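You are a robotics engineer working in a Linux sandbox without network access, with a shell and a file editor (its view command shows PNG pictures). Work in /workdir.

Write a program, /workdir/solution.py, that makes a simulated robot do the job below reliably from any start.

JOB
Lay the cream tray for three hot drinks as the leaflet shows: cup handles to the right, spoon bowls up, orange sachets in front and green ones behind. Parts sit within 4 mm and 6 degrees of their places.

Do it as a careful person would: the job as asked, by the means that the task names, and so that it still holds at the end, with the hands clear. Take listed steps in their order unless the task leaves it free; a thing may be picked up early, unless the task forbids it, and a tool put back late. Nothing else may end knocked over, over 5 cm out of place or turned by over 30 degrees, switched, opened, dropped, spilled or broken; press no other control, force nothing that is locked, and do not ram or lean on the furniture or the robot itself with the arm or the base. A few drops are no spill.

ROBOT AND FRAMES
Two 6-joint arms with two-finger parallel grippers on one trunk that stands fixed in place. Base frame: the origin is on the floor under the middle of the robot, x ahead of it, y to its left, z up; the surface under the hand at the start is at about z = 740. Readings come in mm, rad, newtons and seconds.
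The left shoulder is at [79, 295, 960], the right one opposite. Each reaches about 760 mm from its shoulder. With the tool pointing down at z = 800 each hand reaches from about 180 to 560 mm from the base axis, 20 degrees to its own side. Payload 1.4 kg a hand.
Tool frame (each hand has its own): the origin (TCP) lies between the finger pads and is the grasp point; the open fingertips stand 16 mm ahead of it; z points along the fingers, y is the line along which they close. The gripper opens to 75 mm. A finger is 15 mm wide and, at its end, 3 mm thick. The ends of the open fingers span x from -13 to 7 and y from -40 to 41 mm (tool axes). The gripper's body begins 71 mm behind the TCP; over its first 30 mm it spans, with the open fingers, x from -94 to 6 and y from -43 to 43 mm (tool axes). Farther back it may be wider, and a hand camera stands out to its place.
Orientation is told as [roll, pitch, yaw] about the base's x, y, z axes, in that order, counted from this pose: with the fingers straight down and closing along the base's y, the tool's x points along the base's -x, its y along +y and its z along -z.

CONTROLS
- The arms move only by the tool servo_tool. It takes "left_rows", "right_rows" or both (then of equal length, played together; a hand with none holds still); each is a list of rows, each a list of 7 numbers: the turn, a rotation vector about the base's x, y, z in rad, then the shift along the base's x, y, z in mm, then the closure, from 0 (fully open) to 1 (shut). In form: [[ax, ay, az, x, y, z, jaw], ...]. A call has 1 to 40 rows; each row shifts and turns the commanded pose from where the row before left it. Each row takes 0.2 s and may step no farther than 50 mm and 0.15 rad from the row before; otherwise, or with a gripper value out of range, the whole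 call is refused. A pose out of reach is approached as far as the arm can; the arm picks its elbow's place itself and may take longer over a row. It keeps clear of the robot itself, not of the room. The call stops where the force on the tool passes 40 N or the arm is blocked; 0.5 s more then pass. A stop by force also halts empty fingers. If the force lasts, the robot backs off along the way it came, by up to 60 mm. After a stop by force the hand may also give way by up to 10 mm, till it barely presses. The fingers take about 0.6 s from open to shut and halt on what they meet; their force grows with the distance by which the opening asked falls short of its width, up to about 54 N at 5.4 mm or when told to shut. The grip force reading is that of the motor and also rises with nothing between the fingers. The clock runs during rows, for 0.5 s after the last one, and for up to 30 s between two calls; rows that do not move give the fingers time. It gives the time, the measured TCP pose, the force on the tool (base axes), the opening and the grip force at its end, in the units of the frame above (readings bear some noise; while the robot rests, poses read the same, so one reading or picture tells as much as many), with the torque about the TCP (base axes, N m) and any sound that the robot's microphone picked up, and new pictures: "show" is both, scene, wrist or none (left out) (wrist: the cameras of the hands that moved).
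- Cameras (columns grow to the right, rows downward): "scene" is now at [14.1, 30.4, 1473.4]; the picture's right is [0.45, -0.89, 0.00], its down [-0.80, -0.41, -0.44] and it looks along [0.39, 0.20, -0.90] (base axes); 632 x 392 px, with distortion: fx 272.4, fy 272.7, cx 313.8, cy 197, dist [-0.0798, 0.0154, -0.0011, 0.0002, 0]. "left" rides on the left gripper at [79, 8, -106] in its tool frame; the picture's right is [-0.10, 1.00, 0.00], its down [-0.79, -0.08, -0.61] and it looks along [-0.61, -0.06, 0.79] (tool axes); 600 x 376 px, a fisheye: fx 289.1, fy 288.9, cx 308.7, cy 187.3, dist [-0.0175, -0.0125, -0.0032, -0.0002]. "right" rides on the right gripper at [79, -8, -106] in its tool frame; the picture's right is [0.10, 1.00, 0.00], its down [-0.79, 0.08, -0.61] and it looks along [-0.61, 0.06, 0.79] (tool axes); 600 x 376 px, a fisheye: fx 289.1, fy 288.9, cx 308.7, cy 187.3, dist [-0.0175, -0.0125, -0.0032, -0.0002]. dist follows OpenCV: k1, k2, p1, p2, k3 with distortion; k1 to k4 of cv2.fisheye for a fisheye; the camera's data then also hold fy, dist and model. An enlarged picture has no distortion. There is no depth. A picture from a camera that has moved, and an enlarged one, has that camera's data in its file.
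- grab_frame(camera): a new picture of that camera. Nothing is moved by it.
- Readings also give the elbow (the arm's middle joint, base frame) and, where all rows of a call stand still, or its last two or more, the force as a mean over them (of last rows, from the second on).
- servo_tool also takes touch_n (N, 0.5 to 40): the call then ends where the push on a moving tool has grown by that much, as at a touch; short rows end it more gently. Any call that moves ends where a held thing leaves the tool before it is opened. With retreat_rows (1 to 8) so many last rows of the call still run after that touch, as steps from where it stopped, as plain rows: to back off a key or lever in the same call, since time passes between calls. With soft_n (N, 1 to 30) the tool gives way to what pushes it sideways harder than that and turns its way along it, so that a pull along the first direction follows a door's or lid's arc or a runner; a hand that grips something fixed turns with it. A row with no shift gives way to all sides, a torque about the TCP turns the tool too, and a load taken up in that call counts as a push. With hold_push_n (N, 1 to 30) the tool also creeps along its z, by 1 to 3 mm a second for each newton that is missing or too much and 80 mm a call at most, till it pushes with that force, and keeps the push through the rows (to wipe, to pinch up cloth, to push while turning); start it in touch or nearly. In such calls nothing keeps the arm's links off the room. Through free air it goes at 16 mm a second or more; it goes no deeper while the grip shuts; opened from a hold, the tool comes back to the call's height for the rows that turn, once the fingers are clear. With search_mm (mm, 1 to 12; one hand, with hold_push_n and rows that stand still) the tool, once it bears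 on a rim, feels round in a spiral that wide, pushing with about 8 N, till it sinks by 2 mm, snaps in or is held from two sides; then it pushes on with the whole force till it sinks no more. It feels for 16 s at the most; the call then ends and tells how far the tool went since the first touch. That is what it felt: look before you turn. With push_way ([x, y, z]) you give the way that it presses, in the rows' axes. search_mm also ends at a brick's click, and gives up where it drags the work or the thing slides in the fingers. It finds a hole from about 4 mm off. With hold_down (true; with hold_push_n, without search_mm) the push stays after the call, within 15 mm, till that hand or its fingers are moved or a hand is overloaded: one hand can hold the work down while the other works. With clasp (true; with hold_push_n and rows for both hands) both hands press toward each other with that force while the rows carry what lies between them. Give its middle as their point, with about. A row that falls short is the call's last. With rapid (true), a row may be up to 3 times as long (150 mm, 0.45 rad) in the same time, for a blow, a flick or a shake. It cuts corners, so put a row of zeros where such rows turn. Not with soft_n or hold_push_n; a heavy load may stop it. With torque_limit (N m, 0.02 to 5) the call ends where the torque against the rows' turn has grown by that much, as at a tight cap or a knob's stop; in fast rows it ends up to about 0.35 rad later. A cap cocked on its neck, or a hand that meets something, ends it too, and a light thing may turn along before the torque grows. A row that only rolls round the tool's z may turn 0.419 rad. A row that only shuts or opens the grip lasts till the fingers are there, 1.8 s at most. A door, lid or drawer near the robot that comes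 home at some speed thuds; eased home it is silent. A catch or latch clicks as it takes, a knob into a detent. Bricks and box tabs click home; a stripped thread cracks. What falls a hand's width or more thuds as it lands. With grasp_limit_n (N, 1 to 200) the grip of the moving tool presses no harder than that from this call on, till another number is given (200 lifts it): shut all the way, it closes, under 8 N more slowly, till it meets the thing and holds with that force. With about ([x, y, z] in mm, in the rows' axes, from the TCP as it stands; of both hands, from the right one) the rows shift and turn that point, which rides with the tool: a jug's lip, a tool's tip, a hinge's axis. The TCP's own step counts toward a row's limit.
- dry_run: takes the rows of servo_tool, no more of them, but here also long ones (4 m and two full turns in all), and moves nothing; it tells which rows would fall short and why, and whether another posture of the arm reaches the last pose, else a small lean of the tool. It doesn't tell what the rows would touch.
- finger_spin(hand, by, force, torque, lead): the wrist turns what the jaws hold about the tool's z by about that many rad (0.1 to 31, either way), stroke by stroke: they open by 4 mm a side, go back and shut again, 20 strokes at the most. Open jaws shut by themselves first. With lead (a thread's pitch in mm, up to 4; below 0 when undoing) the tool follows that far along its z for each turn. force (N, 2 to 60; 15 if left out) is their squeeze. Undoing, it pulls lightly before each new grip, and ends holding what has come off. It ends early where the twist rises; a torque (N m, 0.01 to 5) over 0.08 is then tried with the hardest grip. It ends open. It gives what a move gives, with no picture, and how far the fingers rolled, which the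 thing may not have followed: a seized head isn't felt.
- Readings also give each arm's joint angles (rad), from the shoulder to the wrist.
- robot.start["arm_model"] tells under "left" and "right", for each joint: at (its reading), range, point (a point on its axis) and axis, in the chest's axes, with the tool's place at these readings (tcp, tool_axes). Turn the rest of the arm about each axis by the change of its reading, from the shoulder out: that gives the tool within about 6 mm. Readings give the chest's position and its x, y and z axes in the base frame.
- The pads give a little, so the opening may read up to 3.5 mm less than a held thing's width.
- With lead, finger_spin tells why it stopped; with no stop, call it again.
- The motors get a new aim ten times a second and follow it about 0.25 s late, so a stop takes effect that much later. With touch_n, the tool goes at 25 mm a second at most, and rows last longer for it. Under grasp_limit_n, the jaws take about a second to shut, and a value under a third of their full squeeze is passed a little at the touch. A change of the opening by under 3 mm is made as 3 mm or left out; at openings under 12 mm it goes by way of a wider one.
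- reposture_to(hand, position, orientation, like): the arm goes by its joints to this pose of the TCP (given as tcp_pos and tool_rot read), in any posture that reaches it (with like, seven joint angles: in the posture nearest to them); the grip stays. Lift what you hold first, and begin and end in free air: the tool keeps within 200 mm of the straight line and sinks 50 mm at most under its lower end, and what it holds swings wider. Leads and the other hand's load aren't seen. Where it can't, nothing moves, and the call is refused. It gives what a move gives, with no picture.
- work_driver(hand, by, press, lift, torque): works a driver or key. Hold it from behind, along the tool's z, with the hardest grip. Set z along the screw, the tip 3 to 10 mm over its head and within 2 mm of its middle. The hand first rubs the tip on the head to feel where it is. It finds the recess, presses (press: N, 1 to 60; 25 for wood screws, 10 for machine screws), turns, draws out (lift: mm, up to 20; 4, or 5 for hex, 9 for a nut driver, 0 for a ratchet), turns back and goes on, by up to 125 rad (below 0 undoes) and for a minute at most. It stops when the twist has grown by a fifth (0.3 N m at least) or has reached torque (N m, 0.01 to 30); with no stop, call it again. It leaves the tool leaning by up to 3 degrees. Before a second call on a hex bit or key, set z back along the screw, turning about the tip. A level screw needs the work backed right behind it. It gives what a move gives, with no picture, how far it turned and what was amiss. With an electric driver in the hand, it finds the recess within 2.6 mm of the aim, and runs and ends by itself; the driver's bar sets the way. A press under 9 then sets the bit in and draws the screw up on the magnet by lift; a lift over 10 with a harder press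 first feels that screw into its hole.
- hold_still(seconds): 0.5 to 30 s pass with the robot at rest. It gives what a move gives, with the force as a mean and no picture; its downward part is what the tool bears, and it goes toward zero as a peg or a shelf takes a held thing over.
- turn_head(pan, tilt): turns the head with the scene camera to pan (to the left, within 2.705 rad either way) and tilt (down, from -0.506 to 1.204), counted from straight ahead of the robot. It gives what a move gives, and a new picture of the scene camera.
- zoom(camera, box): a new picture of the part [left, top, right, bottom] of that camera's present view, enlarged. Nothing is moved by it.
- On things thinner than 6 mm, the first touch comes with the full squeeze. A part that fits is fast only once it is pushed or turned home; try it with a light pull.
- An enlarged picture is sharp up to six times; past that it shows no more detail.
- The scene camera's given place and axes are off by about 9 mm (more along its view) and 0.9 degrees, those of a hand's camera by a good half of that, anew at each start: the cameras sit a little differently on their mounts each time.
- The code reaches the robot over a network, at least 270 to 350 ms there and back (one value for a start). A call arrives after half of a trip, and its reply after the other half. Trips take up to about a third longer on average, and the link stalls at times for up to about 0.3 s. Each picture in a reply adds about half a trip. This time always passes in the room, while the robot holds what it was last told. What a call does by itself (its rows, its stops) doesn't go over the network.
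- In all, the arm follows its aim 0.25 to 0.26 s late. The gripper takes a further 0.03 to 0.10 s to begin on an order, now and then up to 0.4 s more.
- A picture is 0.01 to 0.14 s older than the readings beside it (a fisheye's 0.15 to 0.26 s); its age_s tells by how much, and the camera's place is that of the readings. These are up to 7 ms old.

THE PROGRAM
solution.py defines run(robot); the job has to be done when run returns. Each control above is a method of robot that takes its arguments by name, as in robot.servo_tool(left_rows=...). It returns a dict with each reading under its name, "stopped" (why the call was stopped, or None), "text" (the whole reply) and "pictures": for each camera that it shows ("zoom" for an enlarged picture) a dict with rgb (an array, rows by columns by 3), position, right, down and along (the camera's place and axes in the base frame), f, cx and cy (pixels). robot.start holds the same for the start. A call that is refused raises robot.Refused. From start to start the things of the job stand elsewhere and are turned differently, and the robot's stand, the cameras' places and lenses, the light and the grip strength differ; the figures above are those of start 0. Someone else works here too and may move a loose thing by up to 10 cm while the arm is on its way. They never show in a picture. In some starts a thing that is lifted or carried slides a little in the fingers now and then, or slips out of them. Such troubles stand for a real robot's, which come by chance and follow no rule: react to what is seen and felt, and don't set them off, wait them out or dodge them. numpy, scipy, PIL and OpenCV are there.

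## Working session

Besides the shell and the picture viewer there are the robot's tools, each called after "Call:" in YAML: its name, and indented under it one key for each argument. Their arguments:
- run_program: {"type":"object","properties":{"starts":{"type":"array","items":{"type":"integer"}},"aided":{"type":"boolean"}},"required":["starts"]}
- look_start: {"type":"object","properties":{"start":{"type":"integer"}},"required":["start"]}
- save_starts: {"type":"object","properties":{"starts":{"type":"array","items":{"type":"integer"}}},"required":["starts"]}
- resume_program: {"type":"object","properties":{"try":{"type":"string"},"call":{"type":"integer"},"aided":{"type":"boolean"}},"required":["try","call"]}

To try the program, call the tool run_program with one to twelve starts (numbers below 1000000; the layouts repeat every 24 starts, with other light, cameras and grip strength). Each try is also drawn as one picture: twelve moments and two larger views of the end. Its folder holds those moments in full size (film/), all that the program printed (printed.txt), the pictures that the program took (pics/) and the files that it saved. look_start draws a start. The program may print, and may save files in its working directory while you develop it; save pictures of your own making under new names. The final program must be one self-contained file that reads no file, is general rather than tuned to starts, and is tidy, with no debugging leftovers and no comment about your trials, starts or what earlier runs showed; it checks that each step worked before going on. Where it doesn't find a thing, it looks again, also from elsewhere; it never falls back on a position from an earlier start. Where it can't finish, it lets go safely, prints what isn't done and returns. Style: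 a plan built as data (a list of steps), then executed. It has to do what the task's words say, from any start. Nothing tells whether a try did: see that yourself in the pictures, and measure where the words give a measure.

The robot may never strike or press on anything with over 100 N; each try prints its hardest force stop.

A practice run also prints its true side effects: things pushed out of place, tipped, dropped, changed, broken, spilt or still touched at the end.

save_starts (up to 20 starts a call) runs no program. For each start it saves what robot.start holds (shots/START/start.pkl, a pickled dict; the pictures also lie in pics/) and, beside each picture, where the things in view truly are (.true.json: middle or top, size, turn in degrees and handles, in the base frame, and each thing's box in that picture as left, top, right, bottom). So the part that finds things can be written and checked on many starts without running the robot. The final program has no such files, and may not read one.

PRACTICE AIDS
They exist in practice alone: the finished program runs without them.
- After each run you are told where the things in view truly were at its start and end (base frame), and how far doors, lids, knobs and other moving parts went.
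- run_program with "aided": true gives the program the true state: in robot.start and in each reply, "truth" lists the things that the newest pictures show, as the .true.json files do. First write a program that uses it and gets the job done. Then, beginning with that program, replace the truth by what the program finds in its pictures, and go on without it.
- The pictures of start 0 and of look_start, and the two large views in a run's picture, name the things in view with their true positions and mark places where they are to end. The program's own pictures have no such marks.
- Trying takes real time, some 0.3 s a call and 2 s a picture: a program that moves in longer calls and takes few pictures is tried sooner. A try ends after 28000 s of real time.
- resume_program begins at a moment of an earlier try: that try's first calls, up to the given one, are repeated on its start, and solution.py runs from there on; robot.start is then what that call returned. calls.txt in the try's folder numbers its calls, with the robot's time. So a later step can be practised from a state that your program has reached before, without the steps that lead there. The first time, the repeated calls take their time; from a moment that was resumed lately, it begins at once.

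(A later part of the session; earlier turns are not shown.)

```bash
cd /workdir; sed -n 1,330p src/e_world.py
```

```text
# ------------------------------------------------------------------ what the robot knows of its table

WORK_AREA = np.array([[180.0, -580.0], [820.0, 880.0]])
PLATE_FRONT, PLATE_TOP = 163.5, 860.0      # the plate that carries the arms
HEAD_POSES = ((0.3, 1.0), (0.1, 0.9), (0.6, 0.9))      # pan and tilt
NOWHERE = shift(z=-3000)
HEAD_CAMERA_SPREAD = (9, 9, 12, 1, 1, 1)
STEADY = (1e-3,) * 6
FOUND, FOUND_LEVEL = (10, 10, 4, 8, 8, 8), (8, 8, 0.3, 0.1, 0.1, 5)
TRAY_DRIFT = (0.5, 0.5, 1e-3, 1e-3, 1e-3, 0.15)
SEEN_FROM_AFAR = (2.5, 2.5, 2.0, 1.0, 1.0, 2.0)
SLIDING = np.array([1, 0, 1, 0, 1, 0])      # the ways in which a thing can slide between the fingers
SEEN_WELL, SEEN_IN_PART, BORNE_OUT = 25, 18, 0.5
CREAM = np.array([1.0, 0.98, 0.88])


def spread(deviations):
    return np.diag(np.square(deviations, dtype=float))


def anywhere(points):
    return np.ones(points.shape[:-1])


def shaded(points, eye, spheres):
    """Which of the points lie behind one of the spheres; those round the eye itself do not count."""
    ranges = np.linalg.norm(points - eye, axis=1, keepdims=True)
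    centres, radii = spheres[:, :3] - eye, spheres[:, 3]
    distances = np.linalg.norm(centres, axis=1)
    ahead = (points - eye) / ranges @ centres.T
    crossed = (distances ** 2 - ahead ** 2 < radii ** 2) & (ahead > 0) & (ahead < ranges + radii)
    return crossed[:, distances > radii + 15].any(1)


@dataclass(eq=False)
class Thing:
    """A thing whose pose is kept in the frame of its support, so that it moves along with that."""
    name: str
    shape: Shape
    colour: int = ANY
    local: np.ndarray = None
    covariance: np.ndarray = None
    support: "Thing" = None
    last: np.ndarray = None     # its pose when it was lost
    backdrop: list = ()         # the head's pictures from when it was last seen standing
    refuted: tuple = ()         # poses in which it seemed to lie, till a closer look

    @property
    def lost(self):
        return self.pose[2, 3] < 0

    @property
    def fallen(self):
        return tilt_of(self.pose) > 50

    @property
    def grasps(self):
        """Its shape's grasps and, if it has fallen over, those from above."""
        up = self.pose[2, :3]
        low = turn(Z, np.arctan2(-up[1], -up[0]) / DEG) @ self.shape.low_grasps
        return np.vstack([self.shape.grasps, low]) if self.fallen else self.shape.grasps

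    @property
    def lift(self):
        """How far it has to be lifted to be clear of all that stands round it."""
        return max(self.shape.lift, self.support.shape.wall if self.support else 0)

    @property
    def frame(self):
        return self.support.pose if self.support else np.eye(4)

    @property
    def pose(self):
        return self.frame @ self.local

    @pose.setter
    def pose(self, T):
        self.local = inverse(self.frame) @ T

    @property
    def level(self):
        return self.support.level + 1 if self.support else 0

    @property
    def solids(self):
        return [solid.moved(self.pose) for solid in self.shape.solids]

    @property
    def middle(self):
        return apply(self.pose, self.shape.middle)

    def put(self, T, deviations, support=None):
        self.support, self.covariance = support, spread(deviations)
        self.pose = T

    def lose(self):
        self.last = self.pose
        self.put(NOWHERE, FOUND)

    def seen(self, T, covariance, doubt=STEADY):
        """Take in a fitted pose; a round thing keeps its turn."""
        if not self.shape.period:
            T = T @ turn(Z, yaw_of(self.pose) - yaw_of(T))
        self.pose, self.covariance = T, covariance + spread(self.shape.drift) + spread(doubt)
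        if not self.shape.flat and tilt_of(T) < 3.0:
            self.pose = upright(*self.middle - self.shape.middle, yaw_of(T))
            keep = np.array([1, 1, 1, 0.3, 0.3, 1])
            self.covariance = self.covariance * np.outer(keep, keep)


class World:
    """The things on the table, placed in the frame of the head camera, and the ways to look at them."""

    def __init__(self, robot, arms):
        self.robot, self.arms, self.things = robot, arms, []
        self.scene = self.tray = None
        self.panorama = []      # the head's latest pictures of the whole table
        self.plate = block(0, 0, PLATE_FRONT + 3, 440, 800, PLATE_TOP + 3)
        self.whites = {}

    def other(self, arm):
        return self.arms[arm is self.arms[0]]

    def load(self, thing):
        """The thing, if there is one, and all that stands on it."""
        return [thing, *(other for other in self.things if other.support is thing)] if thing else []

    def solids(self, but=()):
        return [self.plate] + [solid for thing in self.things if thing not in but for solid in thing.solids]

    def hidden(self, view, points, thing=None):
        """Which of the points lie behind another thing or behind the robot."""
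        eye = view.pose[:3, 3]
        hidden = np.zeros(len(points), bool)
        for solid in self.solids(but=[thing]):
            hidden |= solid.hides(points, eye, 0.3)
        for arm in self.arms:
            own = arm is view.arm
            spheres = arm.spheres(view.pose @ inverse(arm.mount) if own else None)
            hidden |= shaded(points, eye, spheres + [0, 0, 0, 2 - own])
        return hidden

    def outline(self, view, thing):
        edges = thing.shape.edges(apply(inverse(thing.pose), view.pose[:3, 3]), thing.colour)
        edges = edges[view.shows(view.pixels(apply(thing.pose, edges.at)))]
        return edges[~self.hidden(view, apply(thing.pose, edges.at), thing)]

    def fit(self, views, things, reaches, landmarks=(), camera=spread(STEADY), start=None):
        """Fit the first view's camera, with this covariance, and the things to the pictures; landmarks stay put.

        A thing in the hand that took the first view moves with the camera, and within the fingers.
        """
        eye, origin, arm = views[0], views[0].pose, views[0].arm
        poses, frames = [thing.pose for thing in things], [inverse(thing.frame) for thing in things]

        def assume(x):
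            eye.pose = nudged(origin, x[:6])
            for thing, T, frame, delta in zip(things, poses, frames, x[6:].reshape(-1, 6)):
                if arm and thing is arm.held:
                    thing.local = eye.pose @ inverse(arm.mount) @ nudged(np.eye(4), delta) @ arm.first_grip
                else:
                    thing.local = frame @ nudged(T, delta)
        prior = block_diag(camera, *[thing.covariance for thing in things])
        start = None if start is None else np.pad(start, (0, len(prior) - len(start)))
        return fit_edges(list(product(views, [*things, *landmarks])), self.outline, assume, prior, reaches, start)

    def balance(self, view):
        """Learn from the tray's cream floor how white looks to this camera."""
        points = apply(self.tray.pose, [(x, y, TRAY.FLOOR) for x in range(-105, 20, 15) for y in range(-180, 181, 15)])
        points = points[view.shows(view.pixels(points)) & ~self.hidden(view, points, self.tray)]
        if len(points) > 20:
            white = np.median(view.sample(view.pixels(points)), axis=0) / CREAM
            overexposed = white[0] > 250
            self.whites[view.arm] = np.full(3, white.max()) if overexposed else white

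    def colours(self, view, pixels):
        return view.sample(pixels) / self.whites.get(view.arm, 200.0)

    def colour_seen(self, view, thing):
        """How much of what lies just within the thing's outline has its colour."""
        edges = self.outline(view, thing)
        edges = edges[edges.kind == thing.colour].moved(thing.pose)
        if thing.colour == ANY or len(edges) < 5:
            return 1.0
        uv, normal = edge_pixels(view, edges)
        scale = view.focal[0] / norm(thing.middle - view.pose[:3, 3])
        return colour_share(self.colours(view, uv - normal * max(1.8 * scale, 1.5)), thing.colour)

    def zoom(self, point, radius, view=None):
        """An enlarged picture round a point: of the head's camera, or of the one that has just taken this view."""
        view = view or self.scene
        half = min(radius / norm(point - view.pose[:3, 3]) * view.focal[0], view.height / 2)
        middle = np.clip(view.pixels(point), half, np.array([view.width, view.height]) - half)
        box = [float(v) for v in (*middle - half, *middle + half)]
        reply = self.robot.zoom(camera=view.arm.name if view.arm else "scene", box=box)
        return View(reply["pictures"]["zoom"], view.pose, view.arm)

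    def close_up(self, thing):
        return self.zoom(thing.middle, max(1.15 * thing.shape.radius, 165))

    def look_over(self):
        self.panorama = [self.zoom(np.array([400.0, y, MAT]), 440) for y in (480, -150)]

    def open_ground(self, view, thing):
        """A picture that is 1 where nothing that is known stands in the way."""
        v, u = np.mgrid[:view.height:6, :view.width:6]
        rays = view.rays(np.c_[u.ravel(), v.ravel()]) @ view.pose[:3, :3].T
        points = view.pose[:3, 3] + rays * (MAT + 22 - view.pose[2, 3]) / np.minimum(rays[:, 2:], -0.05)
        free = ~self.hidden(view, points, thing).reshape(v.shape)
        return cv2.resize(free.astype(np.float32), (view.width, view.height))

    def novelty(self, thing):
        """A function that tells at points whether the head's pictures have changed since the thing last stood."""
        maps = []
        for old, new in zip(thing.backdrop, self.panorama):
            change = cv2.GaussianBlur(np.sqrt(new.rgb) - np.sqrt(old.rgb), (0, 0), 1.3)
            change = np.abs(change - cv2.GaussianBlur(change, (0, 0), 8)).max(-1)
            changed = cv2.dilate(np.float32(change > 5 * np.median(change)), np.ones((3, 3)))
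            maps.append((new, np.maximum(changed, (1 - self.open_ground(new, thing)) / 3)))

        def look_up(view, image, points):
            uv = view.pixels(points)
            return np.where(view.shows(uv), view.sample(uv, image), 1)
        return lambda points: np.min([look_up(view, image, points) for view, image in maps], axis=0)

    def sightings(self, view, thing, area, rests, novelty):
        """Poses within the area at which the thing's outline would suit the picture, with their merits."""
        shape, ground, found = thing.shape, self.open_ground(view, thing), []
        distance = norm(view.pose[:3, 3] - [*np.mean(area, axis=0), MAT])
        step, cell = 4.0, 4.0 * np.clip(distance // 16, 12, 50)
        axis = np.arange(-cell / 2 - step, cell / 2 + step + 0.1, step)
        shifts = np.stack(np.meshgrid(axis, axis, [0]), -1).reshape(-1, 3)
        blur = round(float(np.interp(view.focal[0] / distance, (0.6, 1.5, 6.0), (1.2, 3.0, 9.0))), 1)
        for x, y in product(*[np.arange(low + cell / 2, high + cell / 2, cell) for low, high in area.T]):
            if view.shows(view.pixels(shifts + [x, y, MAT])).mean() < 0.2 or novelty(shifts + [x, y, MAT]).max() < 0.5:
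                continue
            for rest in rests:
                T = shift(x, y, MAT) @ rest
                edges = shape.body(apply(inverse(T), view.pose[:3, 3]), thing.colour).thinned(shape.samples).moved(T)
                if not len(edges):
                    continue
                uv = view.pixels(edges.at[:, None] + shifts)
                shown = view.sample(uv, ground) * view.shows(uv)
                normal = edge_pixels(view, edges)[1]
                merit = edge_merit(view, uv, normal, edges.kind, blur) * novelty(edges.at[:, None] + shifts)
                merit = edges.weight @ (merit * shown) / np.maximum(edges.weight @ shown, 0.65 * edges.weight.sum())
                highest = maximum_filter(merit.reshape(len(axis), -1), 5).ravel()
                peaks = np.flatnonzero((merit == highest) & (merit > 0.05))
                coloured = edges.kind == thing.colour
                if thing.colour != ANY and coloured.any() and len(peaks):
                    within = (uv[:, peaks] - 2 * blur * normal[:, None])[coloured].swapaxes(0, 1)
                    merit[peaks] *= 0.2 + np.minimum(colour_share(self.colours(view, within), thing.colour), 0.6)
                found += [(merit[i], view, pose(shifts[i]) @ T) for i in peaks]
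        return found

    def face(self, view, thing):
        """Turn a round thing so that its handle or its tubes suit the picture."""
        trials = []
        for yaw in np.arange(0, thing.shape.period, 4.0):
            T = thing.pose @ turn(Z, yaw)
            marks = thing.shape.marks(apply(inverse(T), view.pose[:3, 3]), thing.colour)
            if marks is None:
                return
            if len(marks):
                uv, normal = edge_pixels(view, marks.moved(T))
                merit = edge_merit(view, uv[:, None], normal, marks.kind, 1.2)[:, 0] * view.shows(uv)
                trials.append((merit.sum() / (len(marks) + 10), yaw))
        if trials:
            thing.pose = thing.pose @ turn(Z, max(trials)[1])

    def quality(self, view, thing, fit):
        return fit.support(thing) * min(1, fit.seen(thing) / SEEN_WELL, 2.5 * self.colour_seen(view, thing))

    def pin_down(self, view, thing):
        """Fit a thing whose pose is known only roughly, from several beginnings. Returns how good the best fit is."""
        rough, best = thing.pose, (0.0, thing.pose, thing.covariance)
        doubt = spread(FOUND if thing.shape.tips else FOUND_LEVEL)
        beginnings = [(0, 0, 0, 0, 0), (4, 0, 0, 0, 0), (-4, 0, 0, 0, 0), (0, 4, 0, 0, 0), (0, -4, 0, 0, 0)]
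        if thing.shape.tips:
            beginnings += [(0, 0, 0, 11, 0), (0, 0, 0, -11, 0), (0, 0, 0, 0, 11), (0, 0, 0, 0, -11)]
        for delta in beginnings:
            thing.pose, thing.covariance = rough, doubt
            start = nudged(pose(thing.middle), [*delta, 0]) @ inverse(pose(thing.middle)) @ rough
            self.fit([view], [thing], WIDE[:3], start=np.r_[np.zeros(6), difference(start, rough)])
            self.face(view, thing)
            fit = self.fit([view], [thing], WIDE[1:])
            merit = self.quality(view, thing, fit)
            if merit > best[0]:
                best = merit, thing.pose, fit.covariance[6:, 6:]
            if merit > 0.85:
                break
        thing.pose, thing.covariance = best[1:]
        return best[0]

    def may_be(self, thing, T):
        """Whether there is room for the thing at this pose, and no close look has refuted it."""
        ends = [(0, 0, 0), 2 * thing.shape.middle]
        return (all(solid.distance(apply(T, thing.shape.middle)) > -6 for solid in self.solids(but=[thing]))
                and all(np.abs(apply(T, ends) - apply(wrong, ends)).max() > 12 for wrong in thing.refuted))

    def candidates(self, thing, views, area, rests, novelty=anywhere):
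        """The few likeliest poses of the thing, each with the view that shows it."""
        thing.pose, chosen = NOWHERE, []
        found = sorted((s for view in views for s in self.sightings(view, thing, area, rests, novelty)),
                       key=lambda s: -s[0])
        for merit, view, T in found:
            core = apply(T, thing.shape.middle)
            if len(chosen) == 4 or merit < 0.6 * found[0][0] and chosen:
                break
            if all(norm(core - c) > 25 for c, _, _ in chosen) and self.may_be(thing, T):
                chosen.append((core, view, T))
        return [candidate[1:] for candidate in chosen]

    def search(self, thing, views, area=WORK_AREA, least=BORNE_OUT):
        """Look for a lost thing all over the area. Returns whether it was found with at least this quality.

        Many edges look like a fallen thing's, so one counts only where the picture has changed.
        """
        best, tiers = (least, NOWHERE, thing.covariance), [(rests, anywhere) for rests in thing.shape.rests]
        tiers += [(rests, self.novelty(thing)) for rests in thing.shape.falls if thing.backdrop]
        for view, T, novelty in ((*c, novelty) for rests, novelty in tiers
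                                 for c in self.candidates(thing, views, area, rests, novelty)):
            thing.pose = T
            view = view if view.arm else self.close_up(thing)
            quality = self.pin_down(view, thing) * self.may_be(thing, thing.pose)
            if quality:
                quality *= min(1, 1.5 * novelty(apply(thing.pose, self.outline(view, thing).at)).mean())
            note("sighting", thing.name, T[:3, 3], tilt_of(T), round(quality, 2))
            best = max(best, (quality, thing.pose, thing.covariance), key=lambda b: b[0])
```

```bash
cd /workdir; sed -n 330,590p src/e_world.py; grep -n "class Sachet" -A48 src/d_shapes.py
```

```text
            best = max(best, (quality, thing.pose, thing.covariance), key=lambda b: b[0])
            if quality > 0.7:
                break
        thing.pose = best[1]
        if not thing.lost:
            thing.seen(*best[1:], np.multiply(SEEN_FROM_AFAR, 1 if thing.shape.tips else [1, 1, 1, .1, .1, .3]))
        return not thing.lost

    def search_at(self, thing, places):
        """Look for a lost thing at these places. Returns the best fit's quality, pose and support; it stays lost."""
        best = 0.0, NOWHERE, None
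        for place in places:
            thing.put(place.nearest(thing.last), FOUND, place.support)
            view = self.close_up(thing)
            fit, thing.pose = self.best_fit([view], thing, WIDE, (3, 3, 0.5, 3, 3, 12))
            quality = self.quality(view, thing, fit)
            note("  sought at", thing.name, thing.pose[:3, 3], quality)
            best = max(best, (quality, thing.pose, place.support), key=lambda b: b[0])
        thing.put(NOWHERE, FOUND)
        return best

    def agreement(self, thing, views):
        """How well the pictures bear out the pose that the thing is believed to have; 1 if they do not show it."""
        view, before = max(views, key=lambda view: len(self.outline(view, thing))), (thing.local, thing.covariance)
        for again in (False, True):
            view = self.close_up(thing) if again and not view.arm else view
            thing.covariance = spread((2, 2, 1, 1, 1, 2) if thing.shape.tips else (1, 1, 0.3, 0.1, 0.1, 0.3))
            fit = self.fit([view], [thing], NEAR)
            thing.local, thing.covariance = before
            note("doubt", thing.name, fit.support(thing), fit.seen(thing))
            if fit.seen(thing) < SEEN_WELL or fit.support(thing) >= BORNE_OUT:
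                break
        return fit.support(thing) if fit.seen(thing) >= SEEN_WELL else 1.0

    def best_fit(self, views, thing, reaches, deviations):
        """The best of the fits from several beginnings, and its pose."""
        before, attempts = (thing.local, thing.covariance), []
        spun = [thing.local @ lean @ turn(Z, twist) for twist, lean in product(range(30, 360, 30), SPOON.LEANS[:5])]
        for starts in self.starts(thing, views), spun:
            for start in starts:
                thing.local, thing.covariance = start, spread(deviations)
                fit = self.fit(views, [thing], reaches)
                attempts.append(((fit.support(thing) - 0.4) * fit.seen(thing) - 2.5 * bool(attempts), fit, thing.pose))
                if fit.support(thing) > 0.85 and not thing.fallen:
                    break
            thing.local, thing.covariance = before
            _, fit, T = max(attempts, key=lambda attempt: attempt[0])
            if fit.support(thing) > 0.7 or thing.fallen or not thing.shape.slim:
                break
        return fit, T

    def untwist(self, views, spoon):
        """Turn a spoon about its axis till its bowl suits the pictures best; in each it may shift a little."""
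        poses = spoon.pose @ np.array([turn(Z, yaw) for yaw in np.arange(-8, 9)])
        merits = [sum(best_shift(view, hull_outline(apply(T, SPOON.BOWL), view.pose[:3, 3], ANY, 1.0), 9, 0.8)[1]
                      for view in views) for T in poses]
        spoon.pose = poses[gaussian_filter1d(merits, 1.2).argmax()]

    def measure(self, thing, hand_views=()):
        """Fit a thing, and what stands on it, to a close picture of the head camera and to any of a hand's."""
        views, load = [self.zoom(thing.middle, 125), *hand_views], self.load(thing)
        for each in load:
            doubt = FOUND if each.fallen else each.shape.settling
            fit, T = self.best_fit(views, each, WIDE if hand_views else WIDE[1:], doubt)
            if each.fallen and min(fit.support(each) / 0.55, fit.support(each) * fit.seen(each) / 33 / len(views)) < 1:
                each.refuted += (each.pose,)
                each.lose()
            elif fit.seen(each) >= SEEN_IN_PART and fit.support(each) > BORNE_OUT - 0.1 * bool(hand_views):
                each.seen(T, fit.covariance[6:, 6:])
                for view in hand_views if each is thing else ():
                    self.fit([view], [], NEAR, [thing], spread(REST_SPREAD))
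                if len(hand_views) > 1 and each.shape is SPOON and not each.fallen:
                    self.untwist(hand_views, each)
            note("measure", each, fit)
        record(self, views[0], views[1:], load, [each.pose for each in load])

    def starts(self, thing, views):
        """The believed pose of a thing on its support, and others that a fit would not reach from there."""
        believed, shape = thing.local, thing.shape
        starts = [believed @ wobble for wobble in (np.eye(4), *shape.wobbles)]
        if thing.fallen:
            sight = unit(thing.middle - views[0].pose[:3, 3])
            tips = [turn(Z, 180)] if shape.slim else [turn(Y, 20), turn(Y, -20), turn(Z, 25), turn(Z, -25)] * shape.flat
            area = thing.middle[:2] + [[-48], [48]]
            rivals = [pose(far * sight) @ believed for far in (0, -9, 9, 18, -18, 28)]
            rivals += [T for view, rests in product(views[1:], shape.falls)
                       for _, T in self.candidates(thing, [view], area, rests)]
            thing.local = believed
            starts = [T @ pose(shape.middle) @ tip @ pose(-shape.middle) for T in rivals for tip in (np.eye(4), *tips)]
        elif shape.slim and thing.last is not None:     # one that has been lost may have got turned about
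            starts.append(believed @ turn(Z, 180))
        elif not shape.flat and shape.period and len(self.load(thing)) == 1:
            self.face(views[0], thing)
            starts.append(thing.local)
            thing.local = believed
        return starts

    def find_tray(self):
        """Find the tray, and by it the true pose of the head camera."""
        tray = Thing("tray", TRAY)
        for pan, tilt in HEAD_POSES:
            self.scene = View(self.robot.turn_head(pan=pan, tilt=tilt)["pictures"]["scene"])
            self.look_over()
            for _, T in (c for rests in TRAY.rests for c in self.candidates(tray, self.panorama, WORK_AREA, rests)):
                tray.put(T, (30, 30, 0.1, 0.02, 0.02, 4))
                view = self.close_up(tray)
                fit = self.fit([view], [tray], VERY_WIDE + WIDE, camera=spread(HEAD_CAMERA_SPREAD))
                if fit.support(tray) > 0.6:
                    self.scene.pose, self.tray = view.pose, tray
                    tray.covariance = spread(TRAY_DRIFT)
                    self.things.append(tray)
                    self.balance(view)
                    return
        raise Trouble("the tray is not in view")

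    def find_plate(self):
        """The robot's plate hides the front of the table. Its edge is the first change outward from its plain top."""
        view = self.zoom(np.array([PLATE_FRONT, 0, PLATE_TOP]), 260)
        x, y = np.meshgrid(np.arange(-36.0, 36), np.arange(-200.0, 201, 8))
        colours = view.sample(view.pixels(np.stack([x + PLATE_FRONT, y, np.full_like(x, PLATE_TOP)], -1)))
        colours = cv2.blur(colours, (1, 3))
        change = edge_strength(colours[:, :-4], colours[:, 4:], np.full(len(y), ANY))
        slope, offset = siegelslopes(x[0, 3 + (change > 0.045).argmax(1)], y[:, 0])
        self.plate = self.plate.moved(upright(offset, 0, 0, -slope / DEG))
        note("plate", offset, -slope / DEG)

    def expect(self, name, shape, colour):
        """A thing that is yet to be found."""
        self.things.append(Thing(name, shape, colour, self.tray.pose))
        self.things[-1].lose()
        return self.things[-1]

    def add(self, name, shape, support, local):
        thing = Thing(name, shape, ANY, local, spread((1.5, 1.5, 0.2, 0.5, 1.5, 1.5)), support)
        self.things.append(thing)
        return thing

    def find_sachets(self, box):
        """Read the colour that stands in each slot of the supply box."""
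        box.shape = BOX
        sachets = [self.add("sachet", SACHET, box, shift(x, y, BOX.FLOOR)) for x, y in slot_places(0, 0)]
        view = self.close_up(box)
        band = np.array([(-3, y, z) for y in np.linspace(-25, 25, 11) for z in (72, 75, 78)])
        for sachet in sachets:
            seen = self.colours(view, view.pixels(apply(sachet.pose, band)))
            colour = max(("orange", "purple", "green"), key=lambda name: colour_share(seen, COLOURS[name]))
            sachet.name, sachet.colour = colour + " sachet", COLOURS[colour]
            note(colour, colour_share(seen, sachet.colour))
        self.fit([view], [box, *sachets], WIDE[1:])

    def find_spoons(self, stand):
        spoons = [self.add("spoon", SPOON, stand, shift(x, 0, STAND.FLOOR)) for x in STAND.HOLES]
        self.fit([self.close_up(stand)], [stand, *spoons], WIDE[1:])

    def hand_view(self, arm):
        picture = arm.play_rows([], show="wrist")["pictures"][arm.name]
        return View(picture, arm.tool @ arm.mount, arm)

    def look_at_fingers(self, view):
        """Learn how the camera sits on the hand. Returns whether the picture shows that."""
        arm = view.arm
        fingers, mount = Thing("fingers", Fingers(arm.width), local=np.eye(4)), arm.mount
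        edges, fits = fingers.shape.body(None, ANY), []

        def assume(x):
            view.pose = nudged(mount, x)
        for depth in (0, 6, -6, 12, -12, 18, -18, 24, -24):
            start = np.r_[depth * mount[:3, 2], 0, 0, 0]
            assume(start)
            start[:3] -= 0.42 * mount[:3, :2] @ best_shift(view, edges, 36)[0]
            fits.append(fit_edges([(view, fingers)], lambda *_: edges, assume,
                                  arm.covariance[MOUNT, MOUNT], WIDE, start))
            if fits[-1].support(fingers) > 0.85:
                break
        fit = max(fits, key=lambda fit: fit.support(fingers))
        note("fingers", fit.x, len(fits), fit.support(fingers))
        if fit.support(fingers) > 0.7:
            arm.learn(np.eye(len(arm.errors))[MOUNT], fit.x, fit.covariance)
        view.pose = arm.tool @ arm.mount
        return fit.support(fingers) > 0.7

    def look(self, arm, things=(), helpers=(), extra=(), view=None):
        """Fit the hand, these things and what it holds to a picture of its camera and any of the head's.

        Helpers are fitted too but need not show. Returns the things that the pictures do not bear out; unless there
        are none, nothing is learnt.
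        """
        view, tray = view or self.hand_view(arm), self.tray
        things = [*things, *([arm.held] if arm.held else [])]
        loose = [*things, *helpers, tray]
        camera, jacobian = arm.camera_belief()
        doubt = jacobian @ arm.covariance @ jacobian.T
        before, attempts = [(thing.local, thing.covariance) for thing in loose], []
        for farther in (None, 0, -9, 9)[:4 if any(not (thing.support or thing is arm.held) for thing in things) else 2]:
            boldly = farther is not None
            view.pose, start = camera, np.zeros(6 + 6 * len(loose))
            tray.covariance = spread(TRAY_DRIFT if extra else STEADY)
            if arm.held:
                arm.held.covariance = spread(arm.held.shape.play)
                start[6 * len(things):6 * len(things) + 6] = difference(arm.grip @ inverse(arm.first_grip), np.eye(4))
            if boldly:
                self.guess_shifts([view, *extra], things, farther, start)
            fit = self.fit([view, *extra], loose, VERY_WIDE if boldly else WIDE, camera=doubt, start=start)
            supports = {thing: fit.support(thing) for thing in (*things, tray)
                        if fit.seen(thing) >= (200 if thing is tray else 10)}
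            known = list(supports.values()) or [0]
            attempts.append((np.mean(known) - 0.05 * boldly, fit, supports, view.pose, [thing.pose for thing in loose]))
            for thing, state in zip(loose, before):
                thing.local, thing.covariance = state
            if min(known) > 0.65:
                break
        _, fit, supports, view.pose, poses = max(attempts, key=lambda attempt: attempt[0])
        note("look", arm, fit, things, len(attempts))
        record(self, view, extra, loose, poses)
        missed = [thing for thing, support in supports.items() if support < 0.42]
        if missed:
            return missed
        for i, (thing, T) in sorted(enumerate(zip(loose, poses), 1), key=lambda entry: entry[1][0].level):
            part = slice(6 * i, 6 * i + 6)
            if thing is arm.held:
                arm.grip = arm.mount @ inverse(view.pose) @ T
                if extra or norm(fit.x[part] / thing.shape.play) > 3:
                    slide = fit.x[part] * (SLIDING if thing.shape.flat else 1)
                    arm.first_grip = nudged(np.eye(4), slide) @ arm.first_grip
            elif thing in supports or fit.support(thing) > BORNE_OUT:
                thing.seen(T, fit.covariance[part, part])
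        arm.learn(jacobian, fit.x[:6], fit.covariance[:6, :6])
        return []

    def guess_shifts(self, views, things, farther, start):
        """Where a fit from the believed poses fails, begin it from the best shift of each outline in the pictures."""
        arm, moves = views[0].arm, {}
        for i, thing in sorted(enumerate([self.tray, *things]), key=lambda entry: entry[1].level):
            view, edges = max(((view, self.outline(view, thing)) for view in views[:None if i else 1]),
                              key=lambda v: len(v[1]))
            if len(edges) < (10 if i else 80):
                continue
            edges = edges.moved(thing.pose)
            middle, centre = view.pixels(edges.at).mean(0), edges.at.mean(0)
            offset = best_shift(view, edges, 22 if i else 40)[0]
            seen, expected = view.rays([middle + offset, middle]) @ view.pose[:3, :3].T
            seen = rotvec_matrix(start[3:6] * DEG * (view is views[0])) @ seen
            move = norm(centre - view.pose[:3, 3]) * (seen - expected) - moves.get(thing.support, 0)
            if i == 0:
                start[3:6] = np.cross(seen, expected) / DEG
            elif thing is arm.held:
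                start[6 * i:6 * i + 3] += move @ arm.tool[:3, :3] * SLIDING[:3]
                thing.covariance = spread(thing.shape.play * (1 + 3 * SLIDING if thing.shape.flat else np.full(6, 3)))
            elif thing.shape.flat and thing.support:
                lever = max(centre[2] - thing.pose[2, 3], 40)
                start[6 * i + 3:6 * i + 6] = np.clip(np.cross(Z, move) / lever / DEG, -8, 8)
                thing.covariance = thing.covariance + 4 * spread(thing.shape.settling)
            else:
                start[6 * i:6 * i + 3] = moves[thing] = move + farther * seen * (not thing.support)
                doubt = (6, 6, 4, 3, 3, 4) if thing.shape.tips else (6, 6, 0, 0, 0, 2)
                thing.covariance = thing.covariance + spread(doubt)
334:class SachetBox(Furniture):
335-    FLOOR, TOP = 4.0, 37.8
336-    solids = [block(0, 0, 44.1, 71.8, 0, TOP)]
337-
338-    def body(self, eye, colour):
339-        return Edges.join([block_outline((44.1, 71.8), 1.8, self.TOP, eye, colour),
340-                           slot_edges(0, 0, (7.94, 32.65), self.TOP, ANY)])
341-
342-
343-class FullSachetBox(SachetBox):
344-    """The box as it looks with all six sachets in it."""
345-    samples = 90
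346-
347-    def body(self, eye, colour):
348-        places = [shift(x, y, self.FLOOR) for x, y in slot_places(0, 0)]
349-        edges = Edges.join([super().body(eye, colour)]
350-                           + [SACHET.body(apply(inverse(T), eye), ANY).moved(T) for T in places])
351-        blocks = self.solids + [SACHET.solids[0].moved(T) for T in places]
352-        return edges[~np.any([solid.hides(edges.at + 6 * unit(eye - edges.at), eye) for solid in blocks], axis=0)]
353-
354-
355-class SpoonStand(Furniture):
356-    FLOOR, TOP, HOLES = 4.0, 45.5, (-42.0, 0.0, 42.0)
357-    solids = [block(0, 0, 60.2, 16.9, 0, TOP)]
358-
359-    def body(self, eye, colour):
360-        return Edges.join([block_outline((60.2, 16.9), 0.5, self.TOP, eye, ANY)]
361-                          + [ring(5.55, self.TOP, 1, DARK, 1, 10).moved(shift(x)) for x in self.HOLES])
362-
363-
364-class Leaflet(Furniture):
365-    SHEET = turn(Y, 28)
366-    solids = [block(12, 0, 16, 213, 0, 300).moved(SHEET), block(85, 0, 70, 213, 0, 100)]
367-    rests = [[upright(0, 0, TABLE - MAT, yaw) for yaw in range(-21, 22, 3)]]
368-
369-    def body(self, eye, colour):
370-        sides = [segment(a, b, out, BRIGHT if out[0] else ANY, 1, 20)
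371-                 for a, b, out, _ in rectangle((148.5, 0), (148.5, 210), 0)]
372-        return Edges.join(sides).moved(self.SHEET @ turn(Y, -90))
373-
374-
375:class Sachet(Shape):
376-    HEIGHT = 82.0
377-    solids = [block(0, 0, 3.5, 30, 0, HEIGHT)]
378-    grasps = [turn(Z, way) @ shift(offset, 0, height) @ pinch(0, lean) for way in (90, -90)
379-              for lean in range(-60, 71, 5) for offset, height in ((0, 69), (-11, 70), (11, 70), (-18, 72))]
380-    low_grasps = low_grasps((30, 41, 52), range(-30, 31, 15), -0.5)
381-    rests, falls = [], [on_its_side(8, 41, 8), on_its_side(26, 41, 10, 70) + on_its_side(36, 41, 10, 105)]
382-    width, breadth, slack, squeeze, depth, lift = 7.0, 59.0, 10.0, 10.0, 30.0, 92.0
383-    styles = [Style((54, 84), (0, 12)), Style((0, 30, 92), (0, 10, 14), 2), Style((0, 30, 92), (2.5, 12, 17), 4)]
384-    play, drift = (1.5, 0.2, 1.5, 0.3, 2.0, 0.4), (0.4, 0.4, 0.1, 0.2, 0.4, 0.4)
385-    period, flat, adjustable, slant = 180.0, True, True, -0.4
386-    settling, wobbles = (2, 2, 0.3, 0.7, 2, 3), [turn(Y, 4), turn(Y, -4)]
387-
388-    def across(self, grasps):
389-        return np.abs(grasps[..., 1, 1]) > 0.6
390-
391-    def awkwardness(self, grasps):
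392-        return np.where(self.across(grasps), 3, (grasps[..., 1, 3] / 14) ** 2)
393-
394-    def body(self, eye, colour):
395-        face, openness = np.sign(eye[0]) * 3.0, abs(unit(eye - 49 * Z)[0])
396-        parts = [segment((0, -28, 82.5), (0, 28, 82.5), Z, colour, 1, 14),
397-                 segment((0, -28, 0), (0, 28, 0), -Z, ANY, 0.5, 10)]
398-        z = np.arange(2.0, 82.0, 4.0)
399-        for s in (1, -1):
400-            at = np.c_[0 * z, s * (27.8 + 2.2 * (z / 41 - 1) ** 2), z]
401-            parts.append(Edges.of(at, Z, s * Y, np.where(z > 49, colour, ANY), np.where(z > 49, 1, 0.5)))
402-        parts += [segment((face, -16, 49.3), (face, 16, 49.3), -Z, colour, 0.5, 8),
403-                  ring(9.5, 0, 1, colour, 0.5, 12).moved(shift(face, 0, 36.3) @ turn(Y, 90))]
404-        return Edges.join(parts)[:None if openness > 0.25 else 0]       # edge on, its bulge hides its seams
405-
406-
407-class Spoon(Shape):
408-    """The hollow of its bowl faces along -x."""
409-    HEIGHT = 122.0
410-    BOWL = np.vstack([(x, 0, 104.6) + circle(size, 0, 40)[0][:, [2, 0, 1]] * (0, 11.5, 17.5)
411-                      for x, size in ((-2.5, 1), (-2.2, 1), (-0.67, 0.85), (0.54, 0.7), (1.7, 0.5), (2.5, 0.25))])
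412-    HANDLE = np.array([(x, s * y, z) for x, s in product((-1.6, 1.6), (1, -1))
413-                       for y, z in ((2.0, 0), (4.0, 2), (4.8, 6), (4.5, 40), (2.7, 89))])
414-    solids = [block(0, 0, 2, 5, 0, 88), block(0, 0, 3, 11.5, 88, HEIGHT)]
415-    low_grasps = low_grasps((25, 37, 49, 61, 72), range(-30, 31, 15), -1.0)
416-    rests, falls = [], [on_its_side(height, 61, 6) for height in (7, -6)]
417-    width, breadth, slack, squeeze, depth, lift = 5.0, 22.5, 11.0, 15.0, 22.0, 52.0
418-    styles = [Style((54, 84), (0, 7)), Style((0, 22, 50, 82), (0, 3, 7, 11), 2),
419-              Style((0, 22, 50, 82), (1.1, 4.5, 8.5, 13), 5), Style((0, 22, 50, 82), (2.5, 6, 10, 15), 8)]
420-    play, drift = (1.5, 0.5, 1.5, 1.0, 3.0, 2.0), (0.4, 0.4, 0.1, 0.6, 0.6, 1.0)
421-    period, flat, slim, adjustable, slant, twists = 360.0, True, True, True, 0.2, (0, 15, -15, 30, -30)
422-    settling = (1.5, 1.5, 0.3, 2, 2, 4)
423-    LEANS = [turn(axis, 3.5) for axis in (0 * X, X, -X, Y, -Y)]
```

```bash
cd /workdir; sed -n 1,140p runs/043_start211/log.txt | cut -c1-220
```

```text
plate -1.0 -0.0
  way 1
fingers [ 7.9  0.5 -7.7 -0.1 -0.0  0.0] 1 0.93
L001! c28 cam[-4.0 -2.0 -2.1 -1.2 -3.2 -0.8] tray 0.98/570
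  way 1
fingers [ 0.0 -0.1 -0.1 -0.0  0.0 -0.0] 1 0.89
L002 c30 cam[-0.1 1.0 0.2 -0.0 -0.1 0.2] tray 0.97/477
  way 1
fingers [ 0.0 -0.0 -0.0 -0.0 -0.0 -0.0] 1 0.95
L003 c32 cam[0.3 0.8 -0.4 0.2 0.2 0.3] tray 0.99/552
  way 1
fingers [-0.0 -0.0 -0.0 -0.0  0.0 -0.0] 1 0.9
L004 c34 cam[-0.7 -0.1 1.3 0.1 -0.1 -0.1] tray 0.96/584
  way 1
fingers [ 0.0 -0.0 -0.0 -0.0  0.0 -0.0] 1 0.93
L005 c36 cam[-0.1 -0.1 -0.0 -0.1 -0.1 0.1] tray 0.96/514
  way 1
fingers [ 0.0 -0.0 -0.0 -0.0  0.0 -0.0] 1 0.96
L006 c38 cam[-0.1 -0.2 0.2 0.1 -0.0 0.0] tray 0.95/532
  way 1
  way 2
fingers [ 2.2  6.1 -2.9 -0.2 -0.0  0.1] 1 0.9
L007! c41 cam[9.1 3.0 4.1 -0.9 -3.0 4.4] tray 0.98/514
  way 1
fingers [ 0.1 -0.0  0.1 -0.0 -0.0  0.0] 1 0.87
L008 c43 cam[-0.3 0.2 -0.4 -0.1 -0.3 -0.2] tray 0.96/526
  way 1
fingers [ 0.0 -0.0  0.0 -0.0 -0.0  0.0] 1 0.92
L009 c45 cam[0.3 -0.3 0.2 -0.0 -0.0 0.0] tray 0.96/551
  way 2
doubts
===== green sachet 1 call 48 clock 116.1 cpu 30
route green sachet 11.3 left True False
  way 1
L010 c52 cam[-0.2 0.2 -0.5 0.1 0.1 -0.0] gsac 0.96/51 [-0.1 -0.1 -0.0 -0.0 0.2 0.0] bbox 0.99/138 [0.0 -0.0 -0.1 -0.0 0.0 -0.0] tray 0.96/255
doubts
L011 c55 cam[-0.2 -0.3 0.1 0.0 -0.0 -0.0] gsac 0.00/0 [0.0 0.0 0.0 0.0 0.0 0.0] bbox 0.99/77 [0.2 0.2 -0.0 -0.0 -0.0 0.1] tray 0.50/5
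  approach [ 0.1 -0.1 -1.4 -0.1  0.1 -0.1]
L012 c63 cam[0.0 0.6 -0.2 0.0 -0.0 0.0] gsac 0.00/0 [-0.0 -0.0 -0.0 -0.0 -0.0 -0.0] bbox 0.95/88 [0.1 -0.2 -0.1 -0.0 -0.0 -0.1] tray 1.00/15
  at [ 0.1 -0.1  0.4  0.7  1.8  0.8] [-0.9  1.0  0.5]
  width 5.6
L013! c74 cam[2.0 0.3 0.1 0.1 -0.2 0.1] gsac 0.00/0 [0.0 0.0 0.0 0.0 0.0 0.0] tray 0.00/0
  put cost 5.68 [inf 7.5 5.7]
  way 2 271.23 287.74
L014 c77 cam[-0.0 0.3 0.3 0.0 0.0 -0.0] gsac 0.98/61 [-1.5 0.0 0.5 -0.0 -0.2 0.0] tray 0.98/798
doubts
L015 c84 cam[0.1 0.1 0.0 -0.0 -0.0 0.0] gsac 0.92/63 [-0.4 0.0 0.1 -0.0 0.1 -0.0] tray 0.96/849
  lower 40.4 [ 0.1  0.2 -0.9  0.0  0.3  0.1] [ 0.2 -0.5 -0.9]
  at rim [-0.2  0.5  0.8  0.0  0.6  0.1]
L016 c101 cam[-0.1 -0.8 0.8 -0.1 0.0 0.0] gsac 0.00/0 [0.0 0.0 0.0 0.0 0.0 0.0] tray 0.88/360
  lower 0 [-0.2  3.6 -3.6  2.4  1.8  0.3] [-3.3 -0.8  5.2]
L017! c111 cam[0.2 -0.2 -0.1 0.0 -0.0 0.1] gsac 0.97/67 [3.9 -0.0 3.0 -0.0 -9.5 0.0] tray 0.93/848
  lower 40.4 [-5.9 11.0  3.0  9.4  0.5  1.8] [-2.1 -0.1  0.6]
  at rim [ 0.1 -0.3 -0.6  0.1  0.4  0.3]
L018 c120 cam[-0.0 -1.6 0.3 -0.2 0.1 0.1] gsac 0.00/0 [0.0 0.0 0.0 0.0 0.0 0.0] tray 0.74/360
  lower 0 [ -0.5  16.7 -14.0   4.6   4.2   1.0] [-3.5 -4.0  5.8]
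L019! c129 cam[-0.5 0.8 -0.4 0.1 0.0 0.0] gsac 0.37/67 [-0.1 0.0 -0.3 -0.0 -0.5 0.0] tray 0.95/852
TROUBLE Trouble('the green sachet is not where it should be') call 129 carry_out:2718 put:2385 line_up:2364 watch:2358 watch:2247
doubts bsau 0.00/0 hhol 0.00/0
  put cost 4.92 [inf 4.9 inf]
  way 1 7.2 7.2
L020! c141 cam[-0.4 0.7 -0.6 0.1 0.1 -0.0] gsac 0.38/71 [-4.4 -0.0 4.3 -0.0 -9.3 -0.0] tray 0.97/819
TROUBLE again Trouble('the green sachet is not where it should be') call 141 attempt:2733 put:2383 watch:2358 watch:2247
  put cost 11.77 [ inf  inf 11.8]
  way 1 276.9 276.9
L021!!! c151 cam[-0.7 0.0 -0.5 0.0 0.1 -0.0] bbox 0.99/137 [-1.7 1.1 -0.3 -0.0 -0.0 0.2] gsac 0.52/42 [-0.1 0.0 -0.0 -0.0 0.1 0.0] tray 0.98/261
doubts
L022! c158 cam[0.3 0.4 -0.2 0.0 -0.0 0.0] gsac 0.67/51 [-6.6 -0.0 4.6 0.0 -4.5 -0.0] tray 0.95/221
  lower 40.8 [-3.0 14.4 -0.8  4.5  0.3  0.9] [-2.8  1.3 -0.8]
  at rim [ 0.0  0.1 -0.2  0.7 -0.4 -0.2]
L023! c170 cam[-0.7 -0.1 -0.2 -0.0 0.0 -0.0] gsac 0.00/0 [-0.0 -0.0 -0.0 -0.0 -0.0 -0.0] tray 0.00/15
  lower 0 [-2.5  9.0 -7.8  3.9  2.6  0.6] [-1.9 -1.7  4.1]
L024! c180 cam[0.0 -0.2 0.1 -0.0 -0.0 -0.0] gsac 0.65/48 [-0.3 -0.0 0.2 0.0 -0.5 -0.0] tray 0.95/220
  lower 40.8 [-3.2  2.6 -1.6  0.7  1.2 -0.1] [-3.3  1.9  0.0]
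  at rim [ 0.2  0.5 -0.1  0.4  1.0 -0.0]
L025! c194 cam[0.8 0.5 -0.2 0.0 -0.0 -0.0] gsac 0.00/0 [-0.0 -0.0 -0.0 -0.0 -0.0 -0.0] tray 1.00/22
  lower 0 [-2.5 -0.7  1.8  0.6  1.3 -0.3] [-1.4  0.3  0.6]
L026! c205 cam[0.9 -0.4 0.1 -0.0 -0.0 0.0] gsac 0.59/56 [5.6 -0.0 3.1 0.0 3.9 -0.0] tray 0.96/214
  lower 40.8 [-4.4 -9.3  4.9 -4.4  0.2 -0.7] [-0.8  1.1  0.1]
  at rim [-0.7 -0.1 -1.2 -0.3  0.0 -0.1]
L027! c220 cam[0.3 0.3 -0.0 0.0 -0.0 -0.0] gsac 0.00/0 [0.0 0.0 0.0 0.0 0.0 0.0] tray 1.00/17
  lower 0 [ 0.0 -1.1  2.5 -0.2  0.6 -0.0] [-3.5  1.5 -1.2]
  released -30.0
L028! c229 cam[-0.6 -0.1 -0.3 0.0 0.1 -0.0] gsac 0.38/52 [-0.3 0.0 -0.0 -0.7 -1.6 0.3] tray 0.94/213
TROUBLE again Trouble('the green sachet is not where it should be') call 229 attempt:2733 put:2396 leave:2427 watch:2247
  way 1
measure L029 green sachet 0.41/51 mine 49.6 -276.5 44.9 0.8 0.0 
doubts gsac 0.53/51 psac 0.18/51 psac 0.12/51
MOVED purple sachet 0.12
  sought at purple sachet [ 519.4 -108.2  752.9] 0.22
sighting purple sachet [550.1   6.2 757.0] 90.0 0.7
sighting purple sachet [543.5  -1.8 795.6] 105.0 0.72
FOUND purple sachet True [544.3   0.6 795.7] 107.19 [ 517.1 -107.8  752.9]
doubts osac 0.46/28 osac 0.39/28
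MOVED orange sachet 0.39
  sought at orange sachet [ 516.4 -107.3  752.9] 0.23
  sought at orange sachet [544.4 -37.4 752.9] 0.52
sighting orange sachet [555.5 -83.7 757.0] 90.0 0.02
sighting orange sachet [560.1 208.3 795.6] 105.0 0.67
sighting orange sachet [663.2 170.4 761.0] 70.0 0.48
FOUND orange sachet True [559.6 206.0 796.0] 105.47 [542.5 -37.7 752.9]
doubts gsac 0.39/51 gsac 0.27/51
MOVED green sachet 0.27
  sought at green sachet [ 516.4 -107.3  752.9] 0.0
  sought at green sachet [543.3 -37.4 752.9] 0.67
  sought at green sachet [ 544.1 -108.3  752.9] 0.19
sighting green sachet [546.0  33.8 757.0] 90.0 0.0
sighting green sachet [515.6  35.1 757.0] 90.0 0.0
sighting green sachet [512.0  36.7 761.0] 70.0 0.07
FOUND green sachet True [543.3 -37.4 752.9] 0.29 [ 544.7 -107.2  752.9]
doubts psac 0.57/28 osac 0.48/52 osac 0.29/52
MOVED orange sachet 0.29
  sought at orange sachet [ 517.1 -107.2  752.9] 0.31
  sought at orange sachet [ 542.0 -107.2  752.9] 0.37
  sought at orange sachet [ 571.9 -106.2  752.9] 0.35
sighting orange sachet [556.9 -71.1 757.0] 90.0 0.52
sighting orange sachet [516.5  11.2 757.0] 90.0 0.38
sighting orange sachet [632.8 -22.8 757.0] 90.0 0.32
sighting orange sachet [ 520.5 -144.8  757.0] 90.0 0.64
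sighting orange sachet [606.7 -24.6 761.0] 70.0 0.76
FOUND orange sachet True [609.7 -25.4 761.3] 72.14 [ 571.5 -106.8  753.0]
doubts
===== green sachet 2 call 270 clock 456.1 cpu 108
route green sachet 12.5 left True False
  way 1
L030!!! c273 cam[-0.7 -0.3 -0.1 -0.0 0.0 -0.0] gsac 0.58/52 [-0.9 -2.6 -0.0 2.1 -2.1 -5.0] bbox 0.66/167 [0.7 6.5 -0.1 -0.0 -0.0 0.6] tray 0.95/238
doubts
L031 c276 cam[0.1 0.4 -0.1 0.0 -0.0 -0.0] gsac 0.00/0 [-0.0 -0.0 -0.0 -0.0 -0.0 -0.0] bbox 0.73/74 [-0.2 -0.1 0.1 -0.0 -0.0 0.0] tray 1.00/10
  approach [-2.6  5.1 -2.7  0.9  0.5  0.6]
L032! c285 cam[-0.2 -0.0 0.2 0.0 -0.1 -0.1] gsac 0.00/0 [-0.0 -0.0 -0.0 -0.0 -0.0 -0.0] bbox 0.70/69 [1.7 15.0 -0.1 -0.0 -0.0 0.5] tray 1.00/20
  at [ 0.4 -0.4  1.5 -0.1  0.4  1.2] [-0.4 -0.5 -0.3]
  width 5.5
L033! c297 cam[0.8 0.4 0.3 0.0 -0.1 0.0] gsac 0.00/0 [-0.0 -0.0 -0.0 -0.0 -0.0 -0.0] tray 1.00/12
  put cost 4.39 [inf 4.4 inf]
  way 2 255.0 260.58
L034! c300 cam[-0.5 0.4 -0.2 0.0 -0.0 0.0] gsac 0.53/64 [-1.7 0.0 -0.6 -0.0 -10.5 0.0] tray 0.97/758
doubts psac 0.14/49 psac 0.14/49
TROUBLE Trouble('the purple sachet has been moved') call 301 carry_out:2718 put:2383 check_round:2260
doubts bsau 0.00/0 gsac 0.53/51
  sought at purple sachet [518.6 -15.3 752.8] 0.0
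```

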